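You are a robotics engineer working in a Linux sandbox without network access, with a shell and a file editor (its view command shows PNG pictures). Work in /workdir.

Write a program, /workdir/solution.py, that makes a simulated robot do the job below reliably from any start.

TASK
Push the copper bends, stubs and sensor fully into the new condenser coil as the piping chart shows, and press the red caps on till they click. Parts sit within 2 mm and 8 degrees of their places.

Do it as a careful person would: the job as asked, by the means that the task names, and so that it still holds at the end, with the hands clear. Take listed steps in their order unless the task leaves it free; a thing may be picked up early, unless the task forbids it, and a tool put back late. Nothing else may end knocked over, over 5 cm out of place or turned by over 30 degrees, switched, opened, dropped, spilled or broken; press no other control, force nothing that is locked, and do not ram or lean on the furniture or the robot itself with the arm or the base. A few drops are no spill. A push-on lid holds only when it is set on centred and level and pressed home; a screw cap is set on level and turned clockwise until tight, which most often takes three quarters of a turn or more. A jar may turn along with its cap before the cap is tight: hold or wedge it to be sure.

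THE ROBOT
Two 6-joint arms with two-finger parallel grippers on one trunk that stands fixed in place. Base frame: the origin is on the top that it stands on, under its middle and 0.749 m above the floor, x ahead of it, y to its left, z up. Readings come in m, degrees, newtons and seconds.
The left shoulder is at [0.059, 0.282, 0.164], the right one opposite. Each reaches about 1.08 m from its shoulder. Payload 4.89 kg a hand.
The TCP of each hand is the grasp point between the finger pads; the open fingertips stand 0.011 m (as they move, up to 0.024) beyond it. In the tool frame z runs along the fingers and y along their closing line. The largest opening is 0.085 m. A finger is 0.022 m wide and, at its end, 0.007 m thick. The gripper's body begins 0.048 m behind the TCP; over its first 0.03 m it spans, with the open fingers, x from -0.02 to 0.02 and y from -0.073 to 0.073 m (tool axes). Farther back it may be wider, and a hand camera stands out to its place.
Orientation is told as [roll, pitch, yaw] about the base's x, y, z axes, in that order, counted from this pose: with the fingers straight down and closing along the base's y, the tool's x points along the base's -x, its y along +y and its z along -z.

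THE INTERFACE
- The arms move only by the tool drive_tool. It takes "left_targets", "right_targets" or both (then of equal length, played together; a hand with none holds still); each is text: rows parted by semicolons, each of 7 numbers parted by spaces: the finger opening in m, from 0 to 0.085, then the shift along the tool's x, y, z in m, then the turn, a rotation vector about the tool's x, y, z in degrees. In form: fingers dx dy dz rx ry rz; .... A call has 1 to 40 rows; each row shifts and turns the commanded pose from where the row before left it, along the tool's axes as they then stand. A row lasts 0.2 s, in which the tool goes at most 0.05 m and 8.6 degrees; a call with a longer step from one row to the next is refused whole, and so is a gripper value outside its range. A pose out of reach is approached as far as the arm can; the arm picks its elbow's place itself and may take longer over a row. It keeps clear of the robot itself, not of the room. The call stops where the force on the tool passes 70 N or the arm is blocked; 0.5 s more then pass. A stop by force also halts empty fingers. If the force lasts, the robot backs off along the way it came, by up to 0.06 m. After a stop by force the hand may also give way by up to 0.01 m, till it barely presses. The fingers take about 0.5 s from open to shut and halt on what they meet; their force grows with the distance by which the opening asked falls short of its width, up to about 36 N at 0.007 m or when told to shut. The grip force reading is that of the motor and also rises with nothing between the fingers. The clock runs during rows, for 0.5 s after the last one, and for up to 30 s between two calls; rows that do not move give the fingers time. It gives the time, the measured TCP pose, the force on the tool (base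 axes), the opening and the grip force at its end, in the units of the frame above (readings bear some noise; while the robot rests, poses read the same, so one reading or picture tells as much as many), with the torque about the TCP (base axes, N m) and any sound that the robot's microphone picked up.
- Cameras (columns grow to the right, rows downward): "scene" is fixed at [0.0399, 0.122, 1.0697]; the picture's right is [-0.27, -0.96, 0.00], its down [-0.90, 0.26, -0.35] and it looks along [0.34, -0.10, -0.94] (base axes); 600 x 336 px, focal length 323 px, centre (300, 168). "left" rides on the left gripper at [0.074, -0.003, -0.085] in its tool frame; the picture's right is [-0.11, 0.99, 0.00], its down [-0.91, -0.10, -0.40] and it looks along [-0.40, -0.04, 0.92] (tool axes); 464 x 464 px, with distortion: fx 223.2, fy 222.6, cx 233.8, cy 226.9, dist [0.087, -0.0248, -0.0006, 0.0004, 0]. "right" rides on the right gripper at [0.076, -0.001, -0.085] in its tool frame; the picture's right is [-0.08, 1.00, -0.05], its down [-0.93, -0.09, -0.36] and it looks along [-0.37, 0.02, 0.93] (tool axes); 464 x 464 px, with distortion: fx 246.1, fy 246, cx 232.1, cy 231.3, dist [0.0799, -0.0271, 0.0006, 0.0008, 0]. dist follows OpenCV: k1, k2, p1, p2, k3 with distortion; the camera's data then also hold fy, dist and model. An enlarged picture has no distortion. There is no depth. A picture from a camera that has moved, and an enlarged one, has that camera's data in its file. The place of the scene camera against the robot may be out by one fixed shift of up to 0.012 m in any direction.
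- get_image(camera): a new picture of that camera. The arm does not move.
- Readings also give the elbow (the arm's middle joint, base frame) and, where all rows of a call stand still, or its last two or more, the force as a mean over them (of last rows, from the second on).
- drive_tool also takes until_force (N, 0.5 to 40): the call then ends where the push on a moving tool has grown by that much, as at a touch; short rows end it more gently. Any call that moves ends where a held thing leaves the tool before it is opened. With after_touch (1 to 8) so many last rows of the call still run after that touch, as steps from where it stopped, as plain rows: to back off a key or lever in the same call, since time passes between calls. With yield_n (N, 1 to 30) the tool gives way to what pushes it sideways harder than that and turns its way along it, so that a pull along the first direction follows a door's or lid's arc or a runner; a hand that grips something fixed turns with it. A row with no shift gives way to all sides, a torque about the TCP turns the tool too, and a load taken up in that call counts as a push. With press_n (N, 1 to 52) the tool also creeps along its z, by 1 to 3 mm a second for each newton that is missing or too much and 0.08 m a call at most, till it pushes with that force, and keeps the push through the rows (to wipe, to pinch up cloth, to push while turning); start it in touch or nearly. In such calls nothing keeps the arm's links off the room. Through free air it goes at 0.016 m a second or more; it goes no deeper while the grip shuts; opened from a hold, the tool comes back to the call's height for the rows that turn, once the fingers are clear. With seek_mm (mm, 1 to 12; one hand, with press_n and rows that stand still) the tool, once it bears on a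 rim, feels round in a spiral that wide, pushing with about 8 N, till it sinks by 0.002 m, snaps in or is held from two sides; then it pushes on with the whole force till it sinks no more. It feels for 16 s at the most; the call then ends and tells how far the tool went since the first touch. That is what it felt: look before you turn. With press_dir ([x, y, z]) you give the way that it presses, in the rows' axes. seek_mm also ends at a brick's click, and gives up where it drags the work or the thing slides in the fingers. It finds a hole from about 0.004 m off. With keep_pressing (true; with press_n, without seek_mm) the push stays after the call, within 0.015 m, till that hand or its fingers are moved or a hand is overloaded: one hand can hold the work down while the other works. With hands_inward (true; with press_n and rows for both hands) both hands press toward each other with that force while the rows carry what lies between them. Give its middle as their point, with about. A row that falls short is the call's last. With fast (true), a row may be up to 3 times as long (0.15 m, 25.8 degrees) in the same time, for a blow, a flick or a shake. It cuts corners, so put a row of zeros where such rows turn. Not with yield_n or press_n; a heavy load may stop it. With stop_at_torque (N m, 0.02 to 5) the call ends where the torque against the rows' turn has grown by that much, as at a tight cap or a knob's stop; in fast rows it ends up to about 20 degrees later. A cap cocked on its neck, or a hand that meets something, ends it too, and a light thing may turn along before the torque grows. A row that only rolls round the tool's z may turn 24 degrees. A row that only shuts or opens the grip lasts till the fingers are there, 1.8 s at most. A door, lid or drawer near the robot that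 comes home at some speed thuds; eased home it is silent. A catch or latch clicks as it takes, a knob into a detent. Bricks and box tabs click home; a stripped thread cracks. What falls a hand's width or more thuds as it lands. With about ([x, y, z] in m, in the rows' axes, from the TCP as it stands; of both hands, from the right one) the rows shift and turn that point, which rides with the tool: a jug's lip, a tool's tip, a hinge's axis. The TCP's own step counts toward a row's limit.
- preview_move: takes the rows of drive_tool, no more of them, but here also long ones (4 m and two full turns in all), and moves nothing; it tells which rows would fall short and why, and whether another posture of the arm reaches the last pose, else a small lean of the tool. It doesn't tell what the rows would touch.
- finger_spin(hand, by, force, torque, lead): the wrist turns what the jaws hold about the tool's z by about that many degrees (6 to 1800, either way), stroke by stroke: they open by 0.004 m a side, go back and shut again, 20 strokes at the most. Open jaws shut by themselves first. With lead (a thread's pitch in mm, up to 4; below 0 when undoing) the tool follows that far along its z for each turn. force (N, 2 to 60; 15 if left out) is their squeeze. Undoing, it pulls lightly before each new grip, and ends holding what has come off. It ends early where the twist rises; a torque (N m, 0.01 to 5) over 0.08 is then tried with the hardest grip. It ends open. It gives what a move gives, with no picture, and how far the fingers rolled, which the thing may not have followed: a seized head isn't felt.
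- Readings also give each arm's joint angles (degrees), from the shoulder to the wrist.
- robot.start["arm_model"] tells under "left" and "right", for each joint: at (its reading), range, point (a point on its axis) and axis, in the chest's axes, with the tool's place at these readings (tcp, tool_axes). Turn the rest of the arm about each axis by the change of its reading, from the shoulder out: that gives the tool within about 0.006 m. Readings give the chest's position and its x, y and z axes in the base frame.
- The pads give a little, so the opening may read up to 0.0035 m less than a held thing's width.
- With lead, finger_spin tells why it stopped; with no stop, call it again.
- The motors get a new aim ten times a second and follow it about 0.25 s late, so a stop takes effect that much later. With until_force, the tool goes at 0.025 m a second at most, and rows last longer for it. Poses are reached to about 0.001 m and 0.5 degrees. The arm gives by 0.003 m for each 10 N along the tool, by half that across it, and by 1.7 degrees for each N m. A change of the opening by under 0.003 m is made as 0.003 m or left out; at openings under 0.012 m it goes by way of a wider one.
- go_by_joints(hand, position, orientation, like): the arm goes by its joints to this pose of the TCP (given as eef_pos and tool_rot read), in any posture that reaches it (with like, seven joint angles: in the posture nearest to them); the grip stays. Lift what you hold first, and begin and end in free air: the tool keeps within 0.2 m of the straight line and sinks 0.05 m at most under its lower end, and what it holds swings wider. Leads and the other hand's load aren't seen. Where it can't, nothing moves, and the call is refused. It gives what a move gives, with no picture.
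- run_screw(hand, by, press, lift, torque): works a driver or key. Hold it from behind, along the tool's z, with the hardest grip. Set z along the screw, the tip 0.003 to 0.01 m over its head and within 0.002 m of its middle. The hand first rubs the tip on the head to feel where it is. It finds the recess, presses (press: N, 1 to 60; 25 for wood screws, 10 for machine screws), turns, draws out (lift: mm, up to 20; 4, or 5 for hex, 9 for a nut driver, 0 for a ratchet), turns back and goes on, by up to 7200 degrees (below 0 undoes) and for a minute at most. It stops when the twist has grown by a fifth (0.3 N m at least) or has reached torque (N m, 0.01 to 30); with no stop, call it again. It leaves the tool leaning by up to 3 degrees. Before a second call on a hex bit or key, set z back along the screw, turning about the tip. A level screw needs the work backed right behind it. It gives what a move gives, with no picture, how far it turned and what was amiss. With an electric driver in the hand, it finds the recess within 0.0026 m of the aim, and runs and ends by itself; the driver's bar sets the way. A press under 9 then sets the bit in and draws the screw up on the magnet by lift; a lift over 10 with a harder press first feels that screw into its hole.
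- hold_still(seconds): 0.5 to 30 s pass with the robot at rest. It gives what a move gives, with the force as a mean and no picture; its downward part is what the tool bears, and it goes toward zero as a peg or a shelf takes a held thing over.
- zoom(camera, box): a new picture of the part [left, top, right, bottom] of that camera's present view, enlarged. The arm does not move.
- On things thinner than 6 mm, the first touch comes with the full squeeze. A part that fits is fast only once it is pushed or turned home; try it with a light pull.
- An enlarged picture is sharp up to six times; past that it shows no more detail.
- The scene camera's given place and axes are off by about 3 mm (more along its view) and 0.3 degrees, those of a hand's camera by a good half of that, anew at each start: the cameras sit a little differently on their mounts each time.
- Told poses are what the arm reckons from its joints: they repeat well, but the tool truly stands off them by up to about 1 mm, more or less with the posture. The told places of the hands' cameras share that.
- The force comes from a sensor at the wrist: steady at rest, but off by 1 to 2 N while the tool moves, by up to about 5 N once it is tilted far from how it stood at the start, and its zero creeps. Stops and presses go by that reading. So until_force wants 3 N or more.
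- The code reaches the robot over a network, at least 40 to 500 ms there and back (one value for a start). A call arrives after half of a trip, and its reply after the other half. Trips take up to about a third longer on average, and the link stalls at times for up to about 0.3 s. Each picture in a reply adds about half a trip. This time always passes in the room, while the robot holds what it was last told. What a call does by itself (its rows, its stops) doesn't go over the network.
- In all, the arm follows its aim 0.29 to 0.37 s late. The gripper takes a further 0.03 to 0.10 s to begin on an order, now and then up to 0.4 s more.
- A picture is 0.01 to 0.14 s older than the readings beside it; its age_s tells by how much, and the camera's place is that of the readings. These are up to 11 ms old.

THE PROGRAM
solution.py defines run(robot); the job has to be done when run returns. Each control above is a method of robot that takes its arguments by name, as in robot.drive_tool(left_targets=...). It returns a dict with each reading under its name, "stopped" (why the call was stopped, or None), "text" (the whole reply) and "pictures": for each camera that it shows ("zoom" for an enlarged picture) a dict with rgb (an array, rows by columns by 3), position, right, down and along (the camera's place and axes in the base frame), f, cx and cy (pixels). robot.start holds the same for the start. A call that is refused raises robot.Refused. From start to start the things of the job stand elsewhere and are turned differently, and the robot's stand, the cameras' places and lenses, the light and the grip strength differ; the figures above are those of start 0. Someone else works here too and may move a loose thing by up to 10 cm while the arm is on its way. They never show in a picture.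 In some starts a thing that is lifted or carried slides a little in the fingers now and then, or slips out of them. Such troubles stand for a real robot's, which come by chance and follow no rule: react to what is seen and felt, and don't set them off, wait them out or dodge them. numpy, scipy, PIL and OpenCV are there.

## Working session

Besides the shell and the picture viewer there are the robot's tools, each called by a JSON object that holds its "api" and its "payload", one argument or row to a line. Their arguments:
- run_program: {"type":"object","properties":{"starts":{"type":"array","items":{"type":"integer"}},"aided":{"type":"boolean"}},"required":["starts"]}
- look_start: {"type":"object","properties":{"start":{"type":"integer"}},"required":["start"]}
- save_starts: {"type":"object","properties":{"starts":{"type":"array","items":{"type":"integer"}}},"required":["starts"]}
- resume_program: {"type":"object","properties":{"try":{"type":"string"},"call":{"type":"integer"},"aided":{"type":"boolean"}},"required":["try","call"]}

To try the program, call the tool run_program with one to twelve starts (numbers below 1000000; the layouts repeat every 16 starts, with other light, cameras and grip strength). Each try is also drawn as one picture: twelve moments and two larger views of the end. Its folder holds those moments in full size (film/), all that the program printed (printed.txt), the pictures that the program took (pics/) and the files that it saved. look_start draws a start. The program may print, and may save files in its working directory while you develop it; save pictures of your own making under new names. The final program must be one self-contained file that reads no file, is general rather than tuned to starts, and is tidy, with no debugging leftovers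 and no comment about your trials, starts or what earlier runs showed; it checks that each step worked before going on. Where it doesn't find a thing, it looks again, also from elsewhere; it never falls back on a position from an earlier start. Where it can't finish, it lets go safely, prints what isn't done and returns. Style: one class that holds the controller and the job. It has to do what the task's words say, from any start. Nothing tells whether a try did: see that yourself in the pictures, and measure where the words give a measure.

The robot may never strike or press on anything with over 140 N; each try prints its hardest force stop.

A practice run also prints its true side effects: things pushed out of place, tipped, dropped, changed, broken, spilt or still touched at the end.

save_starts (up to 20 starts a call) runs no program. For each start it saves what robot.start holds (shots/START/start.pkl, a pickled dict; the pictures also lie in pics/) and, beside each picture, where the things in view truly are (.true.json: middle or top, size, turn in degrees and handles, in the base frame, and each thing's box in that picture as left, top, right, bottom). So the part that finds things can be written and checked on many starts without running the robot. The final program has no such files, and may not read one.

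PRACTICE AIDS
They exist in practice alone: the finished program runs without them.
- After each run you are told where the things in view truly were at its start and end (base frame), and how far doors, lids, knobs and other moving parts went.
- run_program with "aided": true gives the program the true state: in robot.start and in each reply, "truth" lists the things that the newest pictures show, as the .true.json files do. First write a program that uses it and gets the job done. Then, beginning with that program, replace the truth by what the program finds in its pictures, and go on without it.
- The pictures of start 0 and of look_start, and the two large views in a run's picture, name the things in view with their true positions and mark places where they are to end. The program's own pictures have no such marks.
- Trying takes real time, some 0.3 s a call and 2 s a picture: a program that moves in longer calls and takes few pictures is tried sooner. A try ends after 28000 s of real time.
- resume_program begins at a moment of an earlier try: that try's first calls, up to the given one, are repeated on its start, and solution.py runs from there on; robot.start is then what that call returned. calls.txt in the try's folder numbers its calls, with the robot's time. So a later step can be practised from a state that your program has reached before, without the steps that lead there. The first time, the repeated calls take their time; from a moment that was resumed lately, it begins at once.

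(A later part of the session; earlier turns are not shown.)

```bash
                           ("left", 0.42, -0.08), ("right", 0.42, 0.0), ("left", 0.3, 0.2)):
            self.travel(hand, downward((x, y, 0.37)))
            view = self.look(hand)
            coil = self.spot_coil(view)
            if coil is not None:
                self.travel(hand, downward((x, coil[1] + np.copysign(0.12, coil[1] - y), 0.36)))
                return self.fit_coil([view, self.look(hand)], coil)[0]
        raise RuntimeError("the coil was not found")

    def calibrate(self, hand, coil):
        """Measures the coil as this arm reckons it: by views from all round, and by a touch."""
        frame, side, views = raised(self.work, RIM_HEIGHT * self.scale), SIDE[hand], []
        self.set_gap(hand, WIDE)
        for y, height, yaw, radius in ((0.12, 0.09, 0, 0.07), (0, 0.14, 80, 0.11), (0, 0.14, -30, 0.11),
                                       (0, 0.14, -140, 0.11), (0, 0.25, -60, 0.19), (-0.12, 0.09, 0, 0.07)):
            self.travel(hand, frame @ downward((0.04 * (y != 0), y * side, height), yaw * side))
            views.append(self.look(hand, apply(frame, (0, y * side, 0)), radius))
        self.place_coil(hand, self.fit_coil(views, coil)[0])
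        self.set_gap(hand, 0)
        on_rim = self.work @ downward(HOLES[6] * self.scale + [0, 0, fingertip(0)])
        self.travel(hand, raised(on_rim, 0.03))
        self.go(hand, raised(on_rim, 0.008), until_force=8)
        if self.feel_down(hand, raised(on_rim, -0.01), 5) < 0.002:
            raise RuntimeError("the coil was not felt where it is seen")
        rim_height = self.press(hand, 10, 3) - fingertip(0)
        self.go(hand, raised(on_rim, 0.05))
        coil, self.trim[hand] = self.fit_coil(views, coil, rim_height)
        self.place_coil(hand, coil)
        return coil

    def locate_chart(self, view):
        """The chart's pose and a function that gives the colours at places on its diagram."""
        picture = blurred(view.rgb, 0.8)
        log = np.log(picture + 8)
        vivid = ramp(log.max(2) - log.min(2), 0.3, 0.7)
        lean = pose(turn=(0, 30, 0))

        def pixels(places, boards):
            flat = apply(lean, np.c_[0 * places[:, 0], places[:, 1], places[:, 0] + 0.196])
            x, y, yaw, size = np.atleast_2d(boards).T[..., None]
            foot = x + 1j * y + size * np.exp(1j * np.radians(yaw)) * (flat[:, :2] @ [1, 1j])
            return project(view, apply(self.work, np.dstack([foot.real, foot.imag, size * flat[:, 2]])))

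        bars = grid(-0.08, (np.arange(-2, 3)[:, None] * 0.079 + [-0.03, 0, 0.03]).ravel())
        inked = np.vstack([HOLES[:, :2], WELL[:2], bars])
        blank = np.vstack([grid((-0.095, -0.064, -0.028, 0.028), np.linspace(-0.17, 0.17, 8)).reshape(-1, 2),
                           grid((-0.08, -0.013, 0.013), (-0.2, 0.2)).reshape(-1, 2),
                           grid(-0.08, np.arange(-1.5, 2) * 0.079)])

        def mismatch(boards, image):
            return sample(image, pixels(blank, boards)).mean(1) - sample(image, pixels(inked, boards)).mean(1)

        boards = grid(np.arange(0.12, 0.27, 0.008), np.arange(-0.2, 0.2, 0.008), np.arange(-12, 13, 4.0),
                      (0.97, 1.0, 1.03)).reshape(-1, 4)
        soft, steps = blurred(vivid, 2.5), np.vstack([np.zeros(4), np.diag([0.005, 0.005, 2, 0.015])])
        rough = np.concatenate([mismatch(some, soft) for some in np.array_split(boards, 10)])
        best = min((minimize(lambda b: mismatch(b, soft)[0], board, method="Nelder-Mead",
                             options={"initial_simplex": board + steps})
                    for board in boards[np.argsort(rough)[:8]]), key=lambda result: result.fun).x
        paper = np.median(sample(picture, pixels(blank, best))[0], 0) + 1
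        frame = self.work @ pose((*best[:2], 0), (0, 0, best[2])) @ lean
        return frame, lambda places: sample(picture, pixels(places, best))[0] / paper

    @staticmethod
    def decode_chart(colours_at):
        """The (kind, holes) that the diagram shows, or None if they do not add up."""
        def tints(places):
            log = np.log(colours_at(places) + 0.05)
            return log - log.mean(1, keepdims=True)

        kinds = ("short", "tall", "necked", "collared", None)
        legend = np.vstack([tints(grid(-0.08, np.arange(2, -2, -1) * 0.079)), np.zeros(3)])

        def read(places):
            return [kinds[i] for i in norm(tints(places)[:, None] - legend, axis=2).argmin(1)]

        marks = read(HOLES)
        found = [(kind, (i,)) for i, kind in enumerate(marks) if kind in ("necked", "collared")]
        for i, j in itertools.combinations(range(24), 2):
            kind = marks[i]
            if kind == marks[j] and abs(norm(HOLES[i] - HOLES[j]) - SPAN.get(kind, 0)) < 0.001:
                line = read(np.linspace(HOLES[i], HOLES[j], 15))
                if line[7] is not None and line.count(None) <= 2:
                    found.append((kind, (i, j)))
        return found if sorted(i for _, holes in found for i in holes) == list(range(24)) else None

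    def read_chart(self):
        for hand, x, y, pitch in (("left", 0.0, 0.0, -38), ("left", 0.05, 0.1, -35),
                                  ("right", 0.03, -0.1, -35), ("right", -0.03, 0.0, -45)):
            self.set_gap(hand, WIDE)
            self.travel(hand, self.work @ downward((x, y, 0.34), 0, pitch))
            frame, colours_at = self.locate_chart(self.look(hand))
            plan = self.decode_chart(colours_at)
            if plan:
                break
        else:
            raise RuntimeError("the piping chart could not be read")
        self.chart = frame
        for kind, holes in plan:
            ends = HOLES[list(holes)]
            label = "-".join(("front ", "back ")[i // 12] + str(i % 12 + 1) for i in holes)
            self.add_slot(kind, label, ends.mean(0), np.angle((ends[-1] - ends[0]) @ [1, 1j, 0], True))
            if kind == "collared":
                self.add_slot("cap", label, ends[0] + [0, 0, HEIGHT[kind] - DEPTH[kind]])
        self.add_slot("sensor", "the well", WELL)

    def add_slot(self, kind, label, mouth, yaw=0.0):
        seat = pose((mouth - [0, 0, DEPTH[kind]]) * self.scale, (0, 0, yaw))
        self.slots.append(SimpleNamespace(kind=kind, label=label, pose=seat, filled=False, home=False))

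    def seat(self, hand, slot):
        """The pose of the part that sits home in this slot, as this arm reckons it."""
        return self.coil[hand] @ slot.pose

    def open_slots(self, kind):
        """The empty slots of this kind under which all that belongs there is home."""
        def under(low, high):
            return (norm((low.pose - high.pose)[:2, 3]) < 0.005
                    and (low.kind, high.kind) in (("short", "tall"), ("collared", "cap")))

        return [slot for slot in self.slots if slot.kind == kind and not slot.filled
                and all(low.home for low in self.slots if under(low, slot))]

    # ------------------------------------------------------------------ seeing the parts

    def stances(self, kind, step=15):
        """The poses in which a part can rest with its middle above the origin."""
        body = self.shape(kind)
        lying = pose((0, 0, body.rings[..., 1].max()), (90, 0, 0)) @ pose(-body.middle)
        return ([pose(turn=(0, 0, yaw)) for yaw in range(0, 180 if kind in SPAN else 1, step)]
                + [pose(turn=(0, 0, yaw)) @ lying for yaw in range(0, 360, step)])

    def match(self, guesses, shifts, views):
        """Shifts each (kind, pose) to where it covers most of its colour; gives the best first."""
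        centre = np.mean([apply(frame, self.shape(kind).middle) for kind, frame in guesses], 0)
        cells, scores = grid(np.arange(-48, 49), np.arange(-48, 49))[..., ::-1], 0
        for view in views:
            origin, cell = project(view, centre), 0.0015 * pixels_per_metre(view, centre)
            votes = {colour: sample(blurred((2.4 * mask - 1) * view.seen, cell / 2), origin + cell * cells)
                     for colour, mask in view.masks.items()}
            offsets, rows = (project(view, centre + shifts) - origin) / cell, []
            for kind, frame in guesses:
                rings = project(view, apply(frame, self.shape(kind).rings[:, ::2]))
                mask, corner = silhouette((rings[3 * (kind == "sensor"):] - origin) / cell * 3, 2)
                mask = cv2.blur(mask.astype(np.float32), (3, 3))[::3, ::3]
                cover = cv2.filter2D(votes[COLOUR.get(kind, "copper")], -1, mask, anchor=(0, 0),
                                     borderType=cv2.BORDER_CONSTANT)
                rows.append(sample(cover, offsets + corner / 3 + 48))
            scores = scores + np.array(rows)
        return [(guesses[i][0], pose(shifts[scores[i].argmax()]) @ guesses[i][1])
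                for i in np.argsort(-scores.max(1))]

    def outline(self, kind, frame, view):
        """Points of the part on its outline in this view, and the outline's normals there."""
        body = self.shape(kind)
        cell = pixels_per_metre(view, frame[:3, 3]) / 3000
        mask, corner = silhouette(project(view, apply(frame, body.rings)) / cell, 2)
        line = max(cv2.findContours(mask, cv2.RETR_EXTERNAL, cv2.CHAIN_APPROX_NONE)[0], key=len)[:, 0]
        normals = unit(np.roll(line, -4, 0) - np.roll(line, 4, 0))[::3, ::-1] * [-1, 1]
        tree = cKDTree(project(view, apply(frame, body.skin)) / cell - corner)
        return body.skin[tree.query(line[::3] + 3 * normals)[1]], normals

    def edges(self, kind, frame, view, reach):
        """For visible outline points: how far out the picture's edge lies, and how plain it is."""
        points, normals = self.outline(kind, frame, view)
        normals = normals * pixels_per_metre(view, frame[:3, 3])
        pixels, offsets = project(view, apply(frame, points)), np.linspace(-reach, reach, 31)
        lines = pixels[:, None] + normals[:, None] * offsets[:, None]
        step = 0.0005 * normals[:, None]
        fall = sample(view.warmth, lines - step) - sample(view.warmth, lines + step)
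        if kind == "sensor":
            fall[points[:, 2] > 0.02105 * self.scale] *= -1
        fall *= np.exp(-(offsets / reach) ** 2 / 2)
        seen = np.minimum(sample(view.seen, pixels + 0.0015 * normals), sample(view.seen, pixels)) > 0.5
        plain = ramp(fall.max(1), 0.03, 0.12) * (fall.argmax(1) % 30 > 0)
        return points[seen], normals[seen], offsets[fall.argmax(1)][seen], plain[seen]

    def refine(self, kind, frame, views, spread):
        """Pulls a pose onto the edges in the views, as far as spread (shift, turn) makes likely."""
        pivot, change = pose(apply(frame, self.shape(kind).middle)), np.zeros(6)

        def changed(amounts):
            return pivot @ pose(*(amounts * spread).reshape(2, 3)) @ inv(pivot) @ frame

        for reach in (0.004, 0.003, 0.0025, 0.002, 0.0015, 0.0012):
            rows, wanted = [np.eye(6)], [-change]
            nudged = [changed(change + 0.01 * axis) for axis in np.vstack([np.zeros(6), np.eye(6)])]
            for view in views:
                points, normals, off, plain = self.edges(kind, nudged[0], view, reach)
                out = np.array([(project(view, apply(trial, points)) * normals).sum(1) for trial in nudged])
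                weight = np.sqrt(plain / (1 + (3 * off / reach) ** 2) ** 2) / 0.001
                rows.append(((out[1:] - out[0]) * 100 * weight / (normals ** 2).sum(1)).T)
                wanted.append(off * weight)
            change = change + np.linalg.lstsq(np.vstack(rows), np.concatenate(wanted), rcond=None)[0]
        return changed(change)

    def agreement(self, kind, frame, views):
        """From 0 to 1: how well the part's colour fills its silhouette and ends there."""
        inside, union = 0.0, 1.0
        for view in views:
            cell = pixels_per_metre(view, frame[:3, 3]) / 2000
            rings = self.shape(kind).rings[3 * (kind == "sensor"):]
            mask, corner = silhouette(project(view, apply(frame, rings)) / cell, 14)
            pixels = (np.indices(mask.shape)[::-1].transpose(1, 2, 0) + corner) * cell
            seen = sample(view.seen, pixels)
            colour = sample(view.masks[COLOUR.get(kind, "copper")], pixels) * seen
            inside += (colour * mask).sum()
            union += (np.maximum(seen, 0.1) * mask + colour * (1 - mask)).sum()
        return inside / union

    def sharpness(self, kind, frame, views):
        """The share of the part's visible outline that lies on an edge in the views."""
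        found = [self.edges(kind, frame, view, 0.002)[2:] for view in views]
        off, plain = (np.concatenate(values) for values in zip(*found))
        return (plain * ramp(abs(off), 0.0012, 0.0005)).sum() / (len(off) + 10)

    def best_fit(self, guesses, shifts, views, spread):
        """The part, of these guesses, that explains close views best."""
        fits = []
        for kind, frame in self.match(guesses, shifts, views)[:4]:
            frame = self.refine(kind, frame, views, spread)
            quality = math.sqrt(self.agreement(kind, frame, views) * self.sharpness(kind, frame, views))
            fits.append(SimpleNamespace(kind=kind, pose=frame, quality=quality))
        return max(fits, key=lambda fit: fit.quality)

    def resting_guesses(self, colour, point):
        """Every way in which a part of this colour may rest near the point."""
        foot, near = pose((*point[:2], self.work[2, 3])), np.arange(-0.021, 0.022, 0.0015)
        guesses = [(kind, foot @ stance) for kind in HEIGHT if COLOUR.get(kind, "copper") == colour
                   for stance in self.stances(kind)]
        return guesses, grid(near, near, (0, 0.004, 0.008, 0.016)).reshape(-1, 3)

    def find_parts(self, views):
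        """The loose parts on which overlapping views of the bench agree."""
        space = apply(self.work, grid(np.arange(-0.33, 0.385, 0.003), np.arange(-0.62, 0.6, 0.003),
                                      (0.008, 0.018, 0.03, 0.042, 0.054)))
        pixels = [project(view, space) for view in views]
        count = sum(sample(view.seen, where) for view, where in zip(views, pixels))
        found = []
        for colour in ("copper", "red", "blue"):
            votes = sum(sample(view.masks[colour] * view.seen, where) for view, where in zip(views, pixels))
            solid = ((votes / np.maximum(count, 1.4)).max(2) > 0.6).astype(np.uint8)
            _, _, stats, middles = cv2.connectedComponentsWithStats(cv2.dilate(solid, np.ones((3, 3))))
            for (_, _, wide, long, area), (column, row) in zip(stats[1:], middles[1:]):
                point = space[round(row), round(column), 1]
                showing = [view for view in views if sample(view.seen, project(view, point[None]))[0] > 0.5]
                showing = sorted(showing, key=lambda view: norm(view.camera[:3, 3] - point))[:4]
                if showing and area > 12 and max(wide, long) < 45:
                    kind, frame = self.match(*self.resting_guesses(colour, point), showing)[0]
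                    found.append(SimpleNamespace(kind=kind, pose=frame, failures=0, examined=False,
                                                 quality=self.agreement(kind, frame, showing)))
        parts = []
        for part in sorted(found, key=lambda part: -part.quality):
            if part.quality > 0.3 and all(norm(self.middle(part) - self.middle(kept)) > 0.018 for kept in parts):
                parts.append(part)
        return parts

    def middle(self, part):
        return apply(part.pose, self.shape(part.kind).middle)

    def survey(self):
        """Looks over the whole bench, each time from somewhat different places."""
        shift = (0.0, -0.05, 0.04)[self.surveys % 3]
        self.surveys += 1
        views = []
        for hand in (self.worker, OTHER[self.worker]):
            self.set_gap(hand, WIDE)
            for x, y in ((0.0, 0.09), (0.2, 0.09), (0.2, 0.28), (0.0, 0.28), (0.0, 0.46), (0.2, 0.46)):
                place = np.array([x + shift, (y + shift / 2) * SIDE[hand], 0.33])
                choices = [(8 * (ahead + up), self.work @ downward(place + [ahead, 0, up], 0, 100 * ahead))
                           for ahead in (0, 0.04, 0.08, 0.14) for up in (0, 0.03, 0.06)]
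                self.travel(hand, self.easiest(hand, choices, WIDE, 0.025))
                views.append(self.look_down(hand, apply(self.work, place * [1, 1, 0])))
        self.parts = self.find_parts(views)

    def examine(self, hand, part):
        """Settles a part's kind and pose by close views from two or three sides."""
        views = []
        for _ in range(3):
            point = self.middle(part)
            self.travel(hand, self.vantage(hand, point, views))
            views.append(self.look_down(hand, point, 0.06))
            if len(views) > 1:
                fit = self.best_fit(*self.resting_guesses(COLOUR.get(part.kind, "copper"), point), views,
                                    np.array([0.005, 0.005, 0.002, 3, 3, 15]))
                if fit.quality > 0.7:
                    break
        if fit.quality < 0.5:
            self.forget(part)
            raise RuntimeError(f"no {NAME[part.kind]} is there on a closer look")
        part.kind, part.pose, part.quality, part.examined = fit.kind, fit.pose, fit.quality, True

    def forget(self, part):
        self.parts = [other for other in self.parts if other is not part]

    def look_at_held(self, hand):
        """The other hand's picture of this one's fingers, placed in the tool frame by their outline."""
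        point = np.array([0, 0, 0.03])
        view = self.look(OTHER[hand], apply(self.tool(hand), point))
        view.camera = inv(self.tool(hand)) @ view.camera
        self.mark_colours(view, point)
        coloured = np.clip(sum(view.masks.values()), 0, 1)
        dark = ramp(np.percentile(view.light, 70) - view.light, 0.3, 0.5)
        view.seen = 1 - dark * (1 - coloured)
        eye, cells = view.camera[:3, 3], grid(np.arange(-45, 125), np.arange(-170, 171)) * 0.0003
        plane = cells @ np.array([[0, 0, 1], unit(np.cross(eye, [0, 0, 1]))])
        fingers = crossed(eye, plane[20:-20, 20:-20] - eye, finger_solids(self.state[hand + "_opening"]))
        shown = sample((2 * dark - 1) * (1 - coloured), project(view, plane))
        score = cv2.matchTemplate(shown, 2 * fingers.astype(np.float32) - 1, cv2.TM_CCORR)
        column, row = cv2.minMaxLoc(blurred(score, 1.5))[3]
        view.camera = pose(plane[20, 20] - plane[row, column]) @ view.camera
        return view

    def measure_held(self, hand):
        """Shows the part to the other hand, which measures how it sits in the fingers."""
        watcher, side, held = OTHER[hand], SIDE[hand], self.held
        posts = [self.work @ downward((0.085, -side * y, 0.235), 90 * side, -64) for y in (0.3, 0.34, 0.26, 0.4)]
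        if min(norm(post - self.aim[watcher]) for post in posts) > 0.05:
            self.set_gap(watcher, WIDE)
            self.travel(watcher, self.easiest(watcher, zip(range(4), posts), WIDE, 0.015))
        views = []
        for yaws in ((35, -35, 145, -145), None):
            yaws = yaws or (-yaw, 180 - yaw)
            shows = [(0, self.work @ downward((0.085, side * 0.04, 0.24), yaw)) for yaw in yaws]
            show = self.easiest(hand, shows, self.gap[hand], 0.02)
            yaw = turn_of(inv(self.work) @ show @ DOWN)[2]
            self.travel(hand, show)
            self.check_grip(hand)
            views.append(self.look_at_held(hand))
        pinch, near = pose((0, 0, 0.018)), np.arange(-0.012, 0.0125, 0.001)
        guesses = [(held.kind, pinch @ pose(turn=(0, swing, 0)) @ inv(pinch) @ held.pose)
                   for swing in range(-48, 49, 8)]
        fit = self.best_fit(guesses, grid(near, 0, near).reshape(-1, 3), views,
                            np.array([0.004, 0.0005, 0.004, 2, 10, 2]))
        if fit.quality < 0.5:
            raise RuntimeError(f"the {NAME[held.kind]} is not seen well in the fingers")
        held.pose = fit.pose

    # ------------------------------------------------------------------ choosing grips

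    def grips(self, kind, frame):
        """The ways to take a resting part by either hand, cheapest first."""
        found = []
        for turns, width, edge, shoulder, cost in GRIPS[kind]:
            for turn, pitch, aside in itertools.product(turns, range(-60, 61, 15), (0, -0.006, 0.006)):
                height = (edge + shoulder * min(abs(math.tan(math.radians(pitch))), 1)) * self.scale
                grip = downward((0, 0, height), turn, pitch) @ pose((aside, 0, -fingertip(width)))
                tool = frame @ grip
                if abs(tool[2, 1]) > 0.35 or tool[2, 2] > -0.45:
                    continue
                for hand in SIDE:
                    joints = joints_for(hand, tool)
                    if joints is not None:
                        price = (cost + abs(pitch) / 20 + 3 * (1 + tool[2, 2]) + 120 * abs(aside)
                                 + abs(joints[5] - joints[0]) / 300 + max(75 - joints[2], 0) / 12
                                 - 3 * SIDE[hand] * (tool[1, 3] - self.work[1, 3] / 2) + 0.3 * (hand != self.worker))
                        found.append(SimpleNamespace(hand=hand, tool=tool, hold=inv(grip), cost=price,
                                                     width=width * self.scale, gap=round(width + 0.012, 3)))
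        return sorted(found, key=lambda grip: grip.cost)

    def room(self, hand, tool, gap, solids):
        """The least clearance on the way straight down to this pose."""
        least = 1.0
        for height in (0, 0.06, 0.015, 0.035):
            least = min(least, self.clearance(hand, raised(tool, height), gap, solids))
            if least < 0.001:
                break
        return least

    def cheapest(self, choices, solids, usable=None):
        """Of choices sorted by cost, the best once lack of room is counted in; None if none fits."""
        best, least = None, np.inf
        for choice in choices:
            if choice.cost >= least:
                break
            room = self.room(choice.hand, choice.tool, choice.gap, solids)
            cost = choice.cost + 3 * max(1 - room / 0.008, 0) ** 2
            if room >= 0.001 and cost < least and (usable is None or usable(choice)):
                best, least = choice, cost
        return best

    def placings(self, hand, hold, width, targets):
        """The tool poses that put a part so held at these (cost, pose, slot), cheapest first."""
        found = []
        for cost, frame, slot in targets:
            tool = frame @ inv(hold)
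            joints = joints_for(hand, tool) if tool[2, 2] < -0.4 else None
            if joints is not None:
                price = cost + abs(joints[5] - joints[0]) / 200 + abs(joints[4] - 90) / 60
                found.append(SimpleNamespace(hand=hand, tool=tool, pose=frame, slot=slot, cost=price,
                                             gap=round(width + 0.007, 3)))
        return sorted(found, key=lambda placing: placing.cost)

    def way_in(self, kind, hand, hold, width, solids):
        """How a part so held goes into an open slot, or None."""
        targets = [(-6 * SIDE[hand] * slot.pose[1, 3], self.seat(hand, slot) @ pose(turn=(0, 0, turn)), slot)
                   for slot in self.open_slots(kind) for turn in GRIPS[kind][0][0]]
        return self.cheapest(self.placings(hand, hold, width, targets), solids)

    def way_down(self, kind, hand, hold, width, solids, moves):
        """How to set a part so held on free bench, at most so many moves from its slot, or None."""
        spots = apply(self.work, grid(np.arange(-0.14, 0.31, 0.02), np.arange(-0.4, 0.41, 0.02), 0).reshape(-1, 3))
        worth = np.minimum(distances(spots, solids), 0.09)
        worth[norm(abs(spots[:, :2]) - abs(SHOULDER[:2]), axis=1) < 0.27] = 0
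        stances = self.stances(kind, 30)
        if moves == 1:
            stances = [pose(turn=(0, 0, yaw)) for yaw in range(0, 360, 30)]
        targets = []
        while worth.max() > 0.04 and len(targets) < 6 * len(stances):
            spot = spots[worth.argmax()]
            targets += [(-20 * worth.max(), pose(spot) @ stance, None) for stance in stances]
            worth[norm(spots - spot, axis=1) < 0.12] = 0
        return self.cheapest(self.placings(hand, hold, width, targets), solids,
                             lambda rest: self.way_up(kind, rest.pose, solids, moves))

    def way_up(self, kind, frame, solids, moves, hands=tuple(SIDE)):
        """The best grip from which a resting part gets into a slot in so many moves, or None."""
        def leads_on(grip):
            if moves == 1:
                return self.way_in(kind, grip.hand, grip.hold, grip.width, solids)
            return self.way_down(kind, grip.hand, grip.hold, grip.width, solids, moves - 1)

        return self.cheapest([grip for grip in self.grips(kind, frame) if grip.hand in hands], solids, leads_on)

    def plan_grip(self, part, most=3):
        solids = self.obstacles(but=part)
        for moves in range(1, most + 1):
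            grip = self.way_up(part.kind, part.pose, solids, moves)
            if grip:
                return grip
        return None

    # ------------------------------------------------------------------ handling one part

    def check_grip(self, hand):
        if not -0.004 < self.state[hand + "_opening"] - self.held.width < 0.006:
            kind, self.held = self.held.kind, None
            raise RuntimeError(f"the {NAME[kind]} is not in the fingers")

    def pick(self, part, grip):
        hand, solids = grip.hand, self.obstacles(but=part)
        self.worker = hand
        self.set_gap(hand, grip.gap)
        back = unit(np.array([0, 0, 1]) - grip.tool[2, 1] * grip.tool[:3, 1])
        self.travel(hand, pose(0.02 * back + [0, 0, 0.04]) @ grip.tool, [grip.tool])
        view = self.look_down(hand, self.middle(part), 0.05)
        frame = self.refine(part.kind, part.pose, [view], np.array([0.002, 0.002, 1e-5, 0.01, 0.01, 1]))
        if len(self.edges(part.kind, frame, view, 0.002)[0]) < 25:
            frame = part.pose
        elif self.sharpness(part.kind, frame, [view]) < 0.35:
            raise RuntimeError(f"the {NAME[part.kind]} is no longer where it was")
        tool = frame @ inv(grip.hold)
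        self.go(hand, pose(0.02 * back) @ tool, tool, until_force=10)
        self.set_gap(hand, 0)
        self.held = SimpleNamespace(kind=part.kind, pose=inv(self.tool(hand)) @ frame, width=grip.width)
        self.check_grip(hand)
        self.forget(part)
        load, gap = self.load(hand), round(grip.width, 3)

        def lift_room(shift):
            return min(self.clearance(hand, pose((*shift, height)) @ tool, gap, solids, load=load)
                       for height in (0.02, 0.04, 0.06))

        shift = max(grid((0, -0.006, 0.006), (0, -0.006, 0.006)).reshape(-1, 2),
                    key=lambda shift: min(lift_room(shift), 0.005) - norm(shift) / 10)
        self.go(hand, raised(tool, 0.003), pose((*shift, 0.012)) @ tool, pose((*shift, 0.06)) @ tool, step=0.02)
        self.check_grip(hand)

    def let_go(self, hand, gap, height):
        self.set_gap(hand, gap)
        self.held = None
        self.go(hand, raised(self.aim[hand], height), step=0.02)

    def set_down(self, rest):
        hand, kind = rest.hand, self.held.kind
        self.travel(hand, raised(rest.tool, 0.05), [rest.tool])
        self.check_grip(hand)
        self.go(hand, raised(rest.tool, 0.005), until_force=8)
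        self.feel_down(hand, raised(rest.tool, -0.005), 3)
        self.parts.append(SimpleNamespace(kind=kind, pose=rest.pose, quality=1.0, failures=0, examined=False))
        self.let_go(hand, rest.gap + 0.006, 0.06)

    def insert(self, placing):
        """Leads the part in as far as its tight fit and lets go; False if it would not enter."""
        hand, tool, depth = placing.hand, placing.tool, DEPTH[placing.slot.kind]
        above = raised(tool, depth + 0.03)
        self.travel(hand, above, [tool])
        self.check_grip(hand)
        self.clicked = False
        if self.follow(hand, [raised(tool, depth + 0.002)], until_force=8):
            for attempt in range(3):
                if attempt == 2:
                    self.press(hand, 10, 3, seek_mm=4)
                goal = raised(self.aim[hand], tool[2, 3] - self.aim[hand][2, 3] - 0.006)
                left = self.feel_down(hand, goal, 9) - 0.006
                if -0.0025 < left < 0.0045:
                    placing.slot.filled = True
                    self.let_go(hand, placing.gap, 0.035)
                    return True
                if not 0 < left < depth + 0.002:
                    break
        self.go(hand, raised(self.aim[hand], above[2, 3] - self.aim[hand][2, 3]), step=0.01)
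        return False

    def press_home(self, hand, slot):
        """Presses on the part with the shut fingertips, and checks how deep it then sits."""
        top = apply(self.seat(hand, slot), (0, 0, HEIGHT[slot.kind] * self.scale + fingertip(0)))
        yaw = turn_of(self.seat(hand, slot))[2]
        above = self.easiest(hand, [(0, downward(top + [0, 0, 0.015], yaw + turn)) for turn in ALL_ROUND], 0, 0.008,
                             lambda tool: self.clearance(hand, raised(tool, -0.011), 0, self.obstacles()) > 0.002)
        self.set_gap(hand, 0)
        self.travel(hand, above)
        self.follow(hand, [raised(above, -0.018)], 0.0025, until_force=5)
        proud = self.tool(hand)[2, 3] - top[2]
        for rows in (6, 12):
            if -0.002 < proud < 0.007:
                proud = self.press(hand, PRESS_FORCE, rows) - top[2]
            if proud < SEATED_WITHIN:
                break
        slot.filled = proud > -0.002
        slot.home = slot.filled and proud < SEATED_WITHIN
        self.go(hand, raised(self.aim[hand], 0.04), step=0.02)
        if not slot.home:
            raise RuntimeError(f"the {NAME[slot.kind]} at {slot.label} is {1000 * proud:+.1f} mm from home")

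    def handle(self, part, kinds):
        """Brings a part into its slot, or to a free spot where it can be gripped better."""
        grip = self.plan_grip(part, 1)
        self.examine(grip.hand if grip else "left" if part.pose[1, 3] > 0 else "right", part)
        if part.kind not in kinds or not self.open_slots(part.kind):
            return
        grip = self.plan_grip(part)
        if grip is None:
            raise RuntimeError(f"the {NAME[part.kind]} cannot be gripped where it is")
        self.pick(part, grip)
        for _ in range(3):
            self.measure_held(grip.hand)
            placing = self.way_in(part.kind, grip.hand, self.held.pose, grip.width, self.obstacles())
            if placing is None:
                break
            if self.insert(placing):
                self.press_home(grip.hand, placing.slot)
                return
        self.put_aside()

    def put_aside(self):
        held = self.held
        for moves in (1, 2):
            rest = self.way_down(held.kind, self.worker, held.pose, held.width, self.obstacles(), moves)
            if rest:
                self.set_down(rest)
                return
        raise RuntimeError(f"there is no room to set the {NAME[held.kind]} down")

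    def recover(self):
        """After a step that failed: frees the hands and lifts them out of the work."""
        for hand in SIDE:
            if self.tool(hand)[2, 3] < self.work[2, 3] + 0.2:
                if self.held is None and self.gap[hand] == 0 < self.state[hand + "_opening"] - 0.003:
                    self.set_gap(hand, self.state[hand + "_opening"] + 0.008)
                self.follow(hand, [raised(self.aim[hand], 0.05)], 0.02)
        if self.held is not None:
            self.put_aside()

    # ------------------------------------------------------------------ the job

    def prepare(self):
        for hand in SIDE:
            x, y, z = self.aim[hand][:3, 3]
            self.go(hand, raised(self.aim[hand], max(0.38 - z, 0)), downward((min(x, 0.45), y, 0.38)))
        coil = self.find_coil()
        for hand in ("right", "left"):
            self.place_coil(hand, coil)
            coil = self.calibrate(hand, coil)
        self.worker = "left"
        self.read_chart()
        self.survey()

    def attempt(self, step, *arguments):
        try:
            step(*arguments)
            return True
        except RuntimeError as trouble:
            print("Setback:", trouble)
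            return False

    def do_stage(self, kinds):
        searches = 0
        for _ in range(8 + 3 * sum(slot.kind in kinds for slot in self.slots)):
            wanted = [kind for kind in kinds if self.open_slots(kind)]
            choice = [part for part in self.parts if part.kind in wanted and part.failures < 3]
            if not wanted or (not choice and searches == 3):
                return
            if not choice:
                searches += 1
                self.attempt(self.survey)
                continue
            part = min(choice, key=lambda part: 2 * part.failures + (part.pose[2, 2] < 0.9) + 2 * (part.quality < 0.45)
                       - SIDE[self.worker] * part.pose[1, 3])
            if not self.attempt(self.handle, part, kinds):
                part.failures += 1
                self.attempt(self.recover)

    def run(self):
        if self.attempt(self.prepare):
            for kinds in STAGES:
                self.do_stage(kinds)
        self.attempt(self.recover)
        for hand in SIDE:
            self.attempt(self.park, hand)
        undone = [f"{NAME[slot.kind]} at {slot.label}" for slot in self.slots if not slot.home]
        if undone or not self.slots:
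            print("Not done:", ", ".join(undone) or "no part is fitted")
        else:
            print("All parts are pressed home.")


def run(robot):
    CoilFitter(robot).run()
E
cat > dev/hooks.py <<'E'


# ---- development hooks (not part of the final program)
import pickle, time, traceback, copy
np.set_printoptions(precision=4, suppress=True, linewidth=220)
TN = {"short": "short return", "tall": "tall cross", "necked": "necked", "collared": "collared", "sensor": "coil sensor", "cap": "dust cap"}
LOG = []
def log(*a):
    LOG.append(' '.join(str(x) for x in a))
    open('log.txt', 'a').write(LOG[-1] + '\n')
def mm(v): return np.round(np.asarray(v) * 1000, 1)
class Rec:
    def __init__(s, r): s.r = r; s.start = r.start; s.Refused = r.Refused; s.truth = r.start.get('truth') or []; s.n = 0; s.pics = 0
    def __getattr__(s, name):
        def f(**kw):
            rep = getattr(s.r, name)(**kw); s.n += 1
            if name in ('zoom', 'get_image'): s.truth = rep.get('truth') or []; s.pics += 1
            if rep.get('stopped') and 'as much as was asked' not in rep['stopped']: log('   STOP call', s.n, rep['stopped'][:200])
            if name == 'drive_tool':
                ex = [l for l in rep['text'].split('\n') if not l.startswith(('left_', 'right_', 'right joints', 'left joints', 'chest', 't:', 'stopped'))]
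                if ex: log('   NOTE call', s.n, 't', rep['t'], str(ex)[:300])
            return rep
        return f
def slim(views): return [SimpleNamespace(**{k: ((v * 255).astype(np.uint8) if k == 'seen' else v) for k, v in vars(w).items() if k not in ('masks', 'warmth', 'light')}) for w in views]
class Dev(CoilFitter):
    k = 0
    def dump(s, tag, **kw):
        s.k += 1
        kw['self'] = {k: v for k, v in vars(s).items() if k != 'robot'}
        kw['self']['state'] = {k: v for k, v in s.state.items() if k != 'pictures'}
        kw['truth'] = s.robot.truth
        pickle.dump(kw, open('%03d_%s.pkl' % (s.k, tag), 'wb'))
    def true(s, kind, p):
        c = [t for t in s.robot.truth if TN[kind] in t['name']]
        if not c: return None
        t = min(c, key=lambda t: norm(np.array(t['centre']) - p))
        return t if norm(np.array(t['centre']) - p) < 0.03 else None
    def cmp(s, kind, T):
        p = apply(T, s.shape(kind).middle); t = s.true(kind, p)
        tilt = np.degrees(np.arccos(np.clip(T[2, 2], -1, 1))); yaw = np.degrees(np.arctan2(T[1, 0], T[0, 0]))
        o = f'{kind} at {mm(p)} tilt {tilt:.1f}'
        if t: o += f' ERR {mm(p - t["centre"])} truetilt {t["tilt"]}' + (f' dyaw {(yaw - t["yaw"] + 90) % 180 - 90:.1f}' if kind in SPAN else '')
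        return o
    def fit_coil(s, views, coil, rim_height=None):
        s.dump('coil', views=views, coil=coil, rim=rim_height)
        r = super().fit_coil(views, coil, rim_height); log('coil', r[0], mm(r[1][:3, 3]), turn_of(r[1]), rim_height); return r
    def locate_chart(s, view):
        s.dump('chart', views=[view]); r = super().locate_chart(view); log('chart', (inv(s.work) @ r[0])[:3, 3], s.decode_chart(r[1]) is not None); return r
    def find_parts(s, views):
        s.dump('survey', views=slim(views)); t = time.process_time()
        r = super().find_parts(views)
        log('survey', s.k, 'call', s.robot.n, 'cpu %.1f' % (time.process_time() - t))
        for p in r: log('    S %.2f' % p.quality, s.cmp(p.kind, p.pose))
        return r
    def best_fit(s, guesses, shifts, views, spread):
        r = super().best_fit(guesses, shifts, views, spread)
        s.dump('held' if s.held else 'fit', views=slim(views), guesses=guesses, shifts=shifts, spread=spread, result=r)
        if s.held:
            d = r.pose @ inv(s.held.pose)
            log('  held', s.k, 'q %.2f' % r.quality, 'foot moved', mm((r.pose - s.held.pose)[:3, 3]), np.round(turn_of(d), 1), s.cmp(r.kind, s.tool(s.worker) @ r.pose))
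        else: log('  fit', s.k, len(views), 'q %.2f' % r.quality, s.cmp(r.kind, r.pose))
        return r
    def handle(s, part, kinds):
        log('HANDLE', part.kind, mm(s.middle(part)), 'call', s.robot.n, 't', s.state['t'], 'cpu %.0f' % time.process_time())
        return super().handle(part, kinds)
    def pick(s, part, grip):
        log('  pick', grip.hand, 'w', mm(grip.width), 'cost %.1f' % grip.cost, 'tooltilt %.0f' % np.degrees(np.arccos(min(1, -grip.tool[2, 2]))), 'room', mm(s.room(grip.hand, grip.tool, grip.gap, s.obstacles(but=part))), 'q', np.round(joints_for(grip.hand, grip.tool)), 'call', s.robot.n)
        super().pick(part, grip); log('  picked', mm(s.state[grip.hand + '_opening']), 't', s.state['t'])
    def feel_down(s, hand, goal, force):
        r = super().feel_down(hand, goal, force); log('  feel', mm(s.tool(hand)[:3, 3] - (s.tgt if s.tgt is not None else goal)[:3, 3]), s.state[hand + '_wrist_force']); return r
    tgt = None
    def insert(s, placing):
        log('  insert', placing.slot.label, 'tooltilt %.0f' % np.degrees(np.arccos(min(1, -placing.tool[2, 2]))), 'room', mm(s.room(placing.hand, placing.tool, placing.gap, s.obstacles())), 'call', s.robot.n); s.tgt = placing.tool
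        try: r = super().insert(placing)
        finally: s.tgt = None
        if not r: log('  INSERT FAILED')
        return r
    def set_down(s, rest):
        log('  SETDOWN', mm(rest.pose[:3, 3]), 'upright' if rest.pose[2, 2] > .9 else 'lying', 'call', s.robot.n); return super().set_down(rest)
    top = None
    def press(s, hand, force, rows=6, **o):
        a = s.tool(hand)[:3, 3]; r = super().press(hand, force, rows, **o)
        if s.top is not None: log('  press', s.pk, hand, 'from', mm(a - s.top), 'to', mm(s.tool(hand)[:3, 3] - s.top), s.state[hand + '_wrist_force'], 'click' if s.clicked else '')
        return r
    def press_home(s, hand, slot):
        s.top = apply(s.seat(hand, slot), (0, 0, HEIGHT[slot.kind] * s.scale + fingertip(0))); s.pk = slot.kind
        try: return super().press_home(hand, slot)
        finally: s.top = None
    def attempt(s, step, *a):
        def f(*a):
            try: return step(*a)
            except RuntimeError as e:
                log('SETBACK', e, 'call', s.robot.n, 't', s.state['t'], [f.name for f in traceback.extract_tb(e.__traceback__)][1:]); s.dump('setback'); raise
        return super().attempt(f, *a)
    def final(s):
        if not s.robot.start.get('truth') or not s.slots: return
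        seen = {}
        for h, y in (('left', 0.1), ('right', -0.1)):
            s.set_gap(h, WIDE); s.travel(h, s.work @ downward((0.0, y, 0.25)))
            for dy in (-0.05, 0.05):
                s.look(h, apply(s.work, (0, y + dy, 0.1)), 0.08)
                for i, sl in enumerate(s.slots):
                    t = s.true(sl.kind, apply(s.work @ sl.pose, s.shape(sl.kind).middle))
                    if t: seen[i] = t
        for i, sl in enumerate(s.slots):
            t = seen.get(i)
            log('FINAL', sl.kind, sl.label, *((mm(t['centre'] - apply(s.work @ sl.pose, s.shape(sl.kind).middle)), t['tilt'], t['foot_top_z']) if t else ['MISSING']))
def run(robot):
    t = time.time(); d = Dev(Rec(robot))
    try:
        d.run(); log('END', sum(s.home for s in d.slots), 'calls', d.robot.n, 'pics', d.robot.pics, 't', d.state['t'], 'real %.0f cpu %.0f' % (time.time() - t, time.process_time()))
        d.final()
    except Exception:
        log(traceback.format_exc()); print('CRASH'); d.dump('crash')
E
cat > dev/off.py <<'E'
import sys, os; os.environ['OMP_NUM_THREADS']='1'; os.environ['OPENBLAS_NUM_THREADS']='1'
sys.path[:0]=['/workdir/dev','/workdir']
import pickle, glob, time, json
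import main as M
from main import *
from mont import mont
from tools_truth import truth
np.set_printoptions(precision=4, suppress=True, linewidth=220)
def mm(v): return np.round(np.asarray(v) * 1000, 1)
KN={"short return bend":"short","tall crossover bend":"tall","necked liquid stub":"necked","collared gas stub":"collared","blue coil sensor":"sensor","red dust cap":"cap"}
def layout(i):
    P=[]
    for s in range(i%16,56,16):
        for t in truth(s):
            if t['name'] in KN and all(norm(np.array(t['centre'])-p['centre'])>.01 for p in P): P.append(t)
    return P
def fresh(s):
    return CoilFitter(SimpleNamespace(start=pickle.load(open(f'/workdir/shots/{s}/start.pkl','rb'))))
def undump(f):
    d=pickle.load(open(f,'rb')); c=CoilFitter.__new__(CoilFitter); c.__dict__.update(d['self'])
    for v in d.get('views',[]):
        if hasattr(v,'seen'): v.seen=(v.seen/255).astype(np.float32)
    return c,d
E
cat > dev/t1.py <<'E'
from off import *
import u
for s in (4,10,15,30):
    c=fresh(s)
    for h in SIDE: print(joints_for(h,c.tool(h)),c.state[h+'_joint angles'], norm(arm_frames(h,joints_for(h,c.tool(h)))[3]-c.tool(h)))
    fs=sorted(glob.glob(f'/workdir/runs/007_start{s}/*.pkl'))
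    V=[c.view_of('right',u.load(fs[k])[0]) for k in (2,3)]
    t=time.time(); coil=c.spot_coil(V[0]); coil=c.fit_coil(V,coil)[0]; print(coil,time.time()-t); c.place_coil('right',coil); c.place_coil('left',coil)
    t=time.time(); fr,col=c.locate_chart(c.view_of('right',u.load([f for f in fs if 'chart_' in f][0])[0])); print((inv(c.work)@fr)[:3,3],c.decode_chart(col),time.time()-t); c.chart=fr
    V=[]
    for f in fs[:12]:
        pic,c.state=u.load(f); h='left' if 'left' in f else 'right'
        c.look=lambda *a: c.view_of(h,pic)
        V.append(c.look_down(h,c.tool(h)[:3,3]*[1,1,0]))
    t=time.time(); P=c.find_parts(V); print('parts',len(P),time.time()-t)
    L=layout(s)
    for p in P:
        t=min(L,key=lambda t:norm(t['centre']-c.middle(p))); e=c.middle(p)-t['centre']
        if norm(e)>.005 or KN[t['name']]!=p.kind or p.quality<.55 or (p.pose[2,2]<.5)!=(t['tilt']>45): print('  ',p.kind,'%.2f'%p.quality,mm(c.middle(p)),p.pose[2,2].round(1),(t['name'],mm(e),t['tilt']) if norm(e)<.03 else None)
    print('  missing',[(t['name'],t['centre']) for t in L if min(norm(t['centre']-c.middle(p)) for p in P)>.02])
E
cd dev; python3 t1.py
```

```text
[ 5.014   2.2918 83.9579 86.2497 90.      5.014 ] [5.0, 2.3, 0.0, 83.9, 86.2, 90.0, 5.0] 2.429314200628273e-16
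[ 8.3787 -1.3522 91.4664 90.1142 90.      8.3787] [8.4, -1.4, 0.0, 91.4, 90.1, 90.0, 8.4] 3.0737432121701143e-16
[ 0.2862 -0.0149  0.085  -4.8261  0.9666] 0.19247841835021973
[0.1954 0.0475 0.    ] [('necked', (6,)), ('collared', (10,)), ('collared', (13,)), ('necked', (17,)), ('short', (0, 12)), ('short', (1, 2)), ('short', (3, 15)), ('tall', (4, 14)), ('short', (5, 16)), ('short', (7, 18)), ('short', (8, 20)), ('tall', (9, 19)), ('short', (11, 23)), ('short', (21, 22))] 0.2646596431732178
parts 19 7.577479600906372
   necked 0.64 [445.9 129.2  18.5] 1.0 ('collared gas stub', array([0.9, 2.2, 0.5]), 0)
   necked 0.61 [352.2 262.1  22.5] 1.0 ('tall crossover bend', array([ -2.8, -22.9,  -4.5]), 0)
   necked 0.59 [358.9 312.9  22.5] 1.0 ('tall crossover bend', array([ 3.9, 27.9, -4.5]), 0)
   sensor 0.55 [ 358.9 -134.6   13.2] 1.0 ('blue coil sensor', array([-0.1,  0.4, -0.8]), 0)
   tall 0.49 [278.4 537.5  22.6] 1.0 None
   cap 0.42 [ 358.9 -171.9    5.4] 1.0 ('red dust cap', array([-0.1,  0.1,  3.4]), 0)
   cap 0.42 [271.4 451.    1.9] 0.0 None
   cap 0.36 [ 449.  -244.5    5.4] 1.0 ('red dust cap', array([-1. ,  0.5,  3.4]), 0)
  missing [('short return bend', [0.221, 0.237, 0.012]), ('tall crossover bend', [0.355, 0.285, 0.027])]
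[17.0544  7.8793 86.8306 94.7099 90.     17.0544] [17.0, 7.9, 0.0, 86.8, 94.7, 90.0, 17.0] 4.0539561922211747e-16
[-16.098    1.37    86.2437  87.6137  90.     -16.098 ] [-16.1, 1.4, 0.0, 86.2, 87.6, 90.0, -16.1] 1.1009423042815553e-16
[ 0.3231 -0.1442  0.0909 -4.2579  0.9906] 0.1628408432006836
[0.1681 0.0536 0.    ] [('necked', (6,)), ('collared', (10,)), ('collared', (13,)), ('necked', (17,)), ('short', (0, 12)), ('short', (1, 2)), ('short', (3, 15)), ('tall', (4, 14)), ('short', (5, 16)), ('short', (7, 18)), ('short', (8, 20)), ('tall', (9, 19)), ('short', (11, 23)), ('short', (21, 22))] 0.25766491889953613
parts 20 7.17691707611084
   short 0.74 [ 379.6 -291.7    2.8] 0.0 ('short return bend', array([-4.4,  3.3,  1.8]), 90)
   tall 0.70 [395.7 162.9  22.8] 1.0 ('tall crossover bend', array([ 1.7,  0.9, -7.2]), 0)
   necked 0.65 [ 315.5 -569.8   26.6] 1.0 ('collared gas stub', array([-3.5,  2.2,  6.6]), 0)
   cap 0.63 [ 217.4 -270.7    9.2] 1.0 ('red dust cap', array([-3.6,  0.3,  5.2]), 0)
   necked 0.60 [465.6  31.3  22.6] 1.0 ('collared gas stub', array([0.6, 1.3, 2.6]), 0)
   cap 0.57 [291.1 354.3   5.7] 0.0 None
   sensor 0.56 [382.  447.    2.5] 0.0 None
   sensor 0.51 [222.4 -40.9  21.4] 1.0 ('blue coil sensor', array([-2.6,  1.1,  5.4]), 0)
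   necked 0.45 [316.9 420.1   6.8] 0.0 None
  missing []
[11.9803  2.2901 89.3603 91.5526 89.9792 11.9803] [12.0, 2.3, 0.0, 89.4, 91.6, 89.9, 11.9] 4.876338544474764e-16
[-5.5756  5.033  81.788  86.821  90.     -5.5756] [-5.6, 5.0, 0.0, 81.8, 86.8, 90.0, -5.6] 2.556852659676872e-16
[0.3361 0.0123 0.0926 6.226  1.0114] 0.1514286994934082
[0.2109 0.0016 0.    ] [('necked', (6,)), ('collared', (10,)), ('collared', (13,)), ('necked', (17,)), ('short', (0, 12)), ('short', (1, 2)), ('short', (3, 15)), ('tall', (4, 14)), ('short', (5, 16)), ('short', (7, 18)), ('short', (8, 20)), ('tall', (9, 19)), ('short', (11, 23)), ('short', (21, 22))] 0.25966715812683105
parts 18 6.577910661697388
   cap 0.55 [219.2 524.4   5.6] 0.0 None
   tall 0.55 [ 412.4 -286.    31. ] 1.0 ('tall crossover bend', array([-1.6, -0. , -2. ]), 0)
   sensor 0.47 [491.1 128.5  17.5] 1.0 ('blue coil sensor', array([ 0.1,  0.5, -1.5]), 0)
  missing []
[18.5248  9.8516 88.6716 98.6181 90.0318 18.5247] [18.5, 9.8, 0.0, 88.7, 98.6, 90.0, 18.5] 6.516821713640678e-16
[-11.8138  -4.1792  94.7502  90.6486  89.8818 -11.7138] [-11.8, -4.2, 0.0, 94.7, 90.6, 89.9, -11.7] 3.5035952523197646e-16
[ 0.2352 -0.1615  0.0913  3.4985  1.0123] 0.18485403060913086
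[ 0.2048 -0.0634  0.    ] [('necked', (6,)), ('collared', (10,)), ('collared', (13,)), ('necked', (17,)), ('short', (0, 12)), ('short', (1, 2)), ('short', (3, 15)), ('tall', (4, 14)), ('short', (5, 16)), ('short', (7, 18)), ('short', (8, 20)), ('tall', (9, 19)), ('short', (11, 23)), ('short', (21, 22))] 0.2502102851867676
parts 17 6.5538365840911865
   necked 0.72 [400.4 109.5  17.4] 1.0 ('necked liquid stub', array([ 5.4,  0.5, -1.6]), 0)
   short 0.71 [121.3  53.7  29.6] 1.0 ('short return bend', array([ 6.3, -6.3, 13.6]), 0)
   tall 0.69 [ 297.  -463.2   25.7] 1.0 ('tall crossover bend', array([ 1. ,  0.8, -6.3]), 0)
   tall 0.66 [262.9 149.3  21.7] 1.0 ('tall crossover bend', array([  2.9,   4.3, -10.3]), 0)
   short 0.65 [390.6 220.1  13.6] 1.0 ('short return bend', array([ 4.6,  0.1, -2.4]), 0)
   necked 0.60 [129.8 -34.6  25.4] 1.0 ('collared gas stub', array([-1.2,  2.4,  3.4]), 0)
   sensor 0.56 [229.2 446.    0.9] 0.0 None
   sensor 0.38 [287.6  39.6  20.2] 1.0 ('blue coil sensor', array([2.6, 0.6, 2.2]), 0)
  missing []
```

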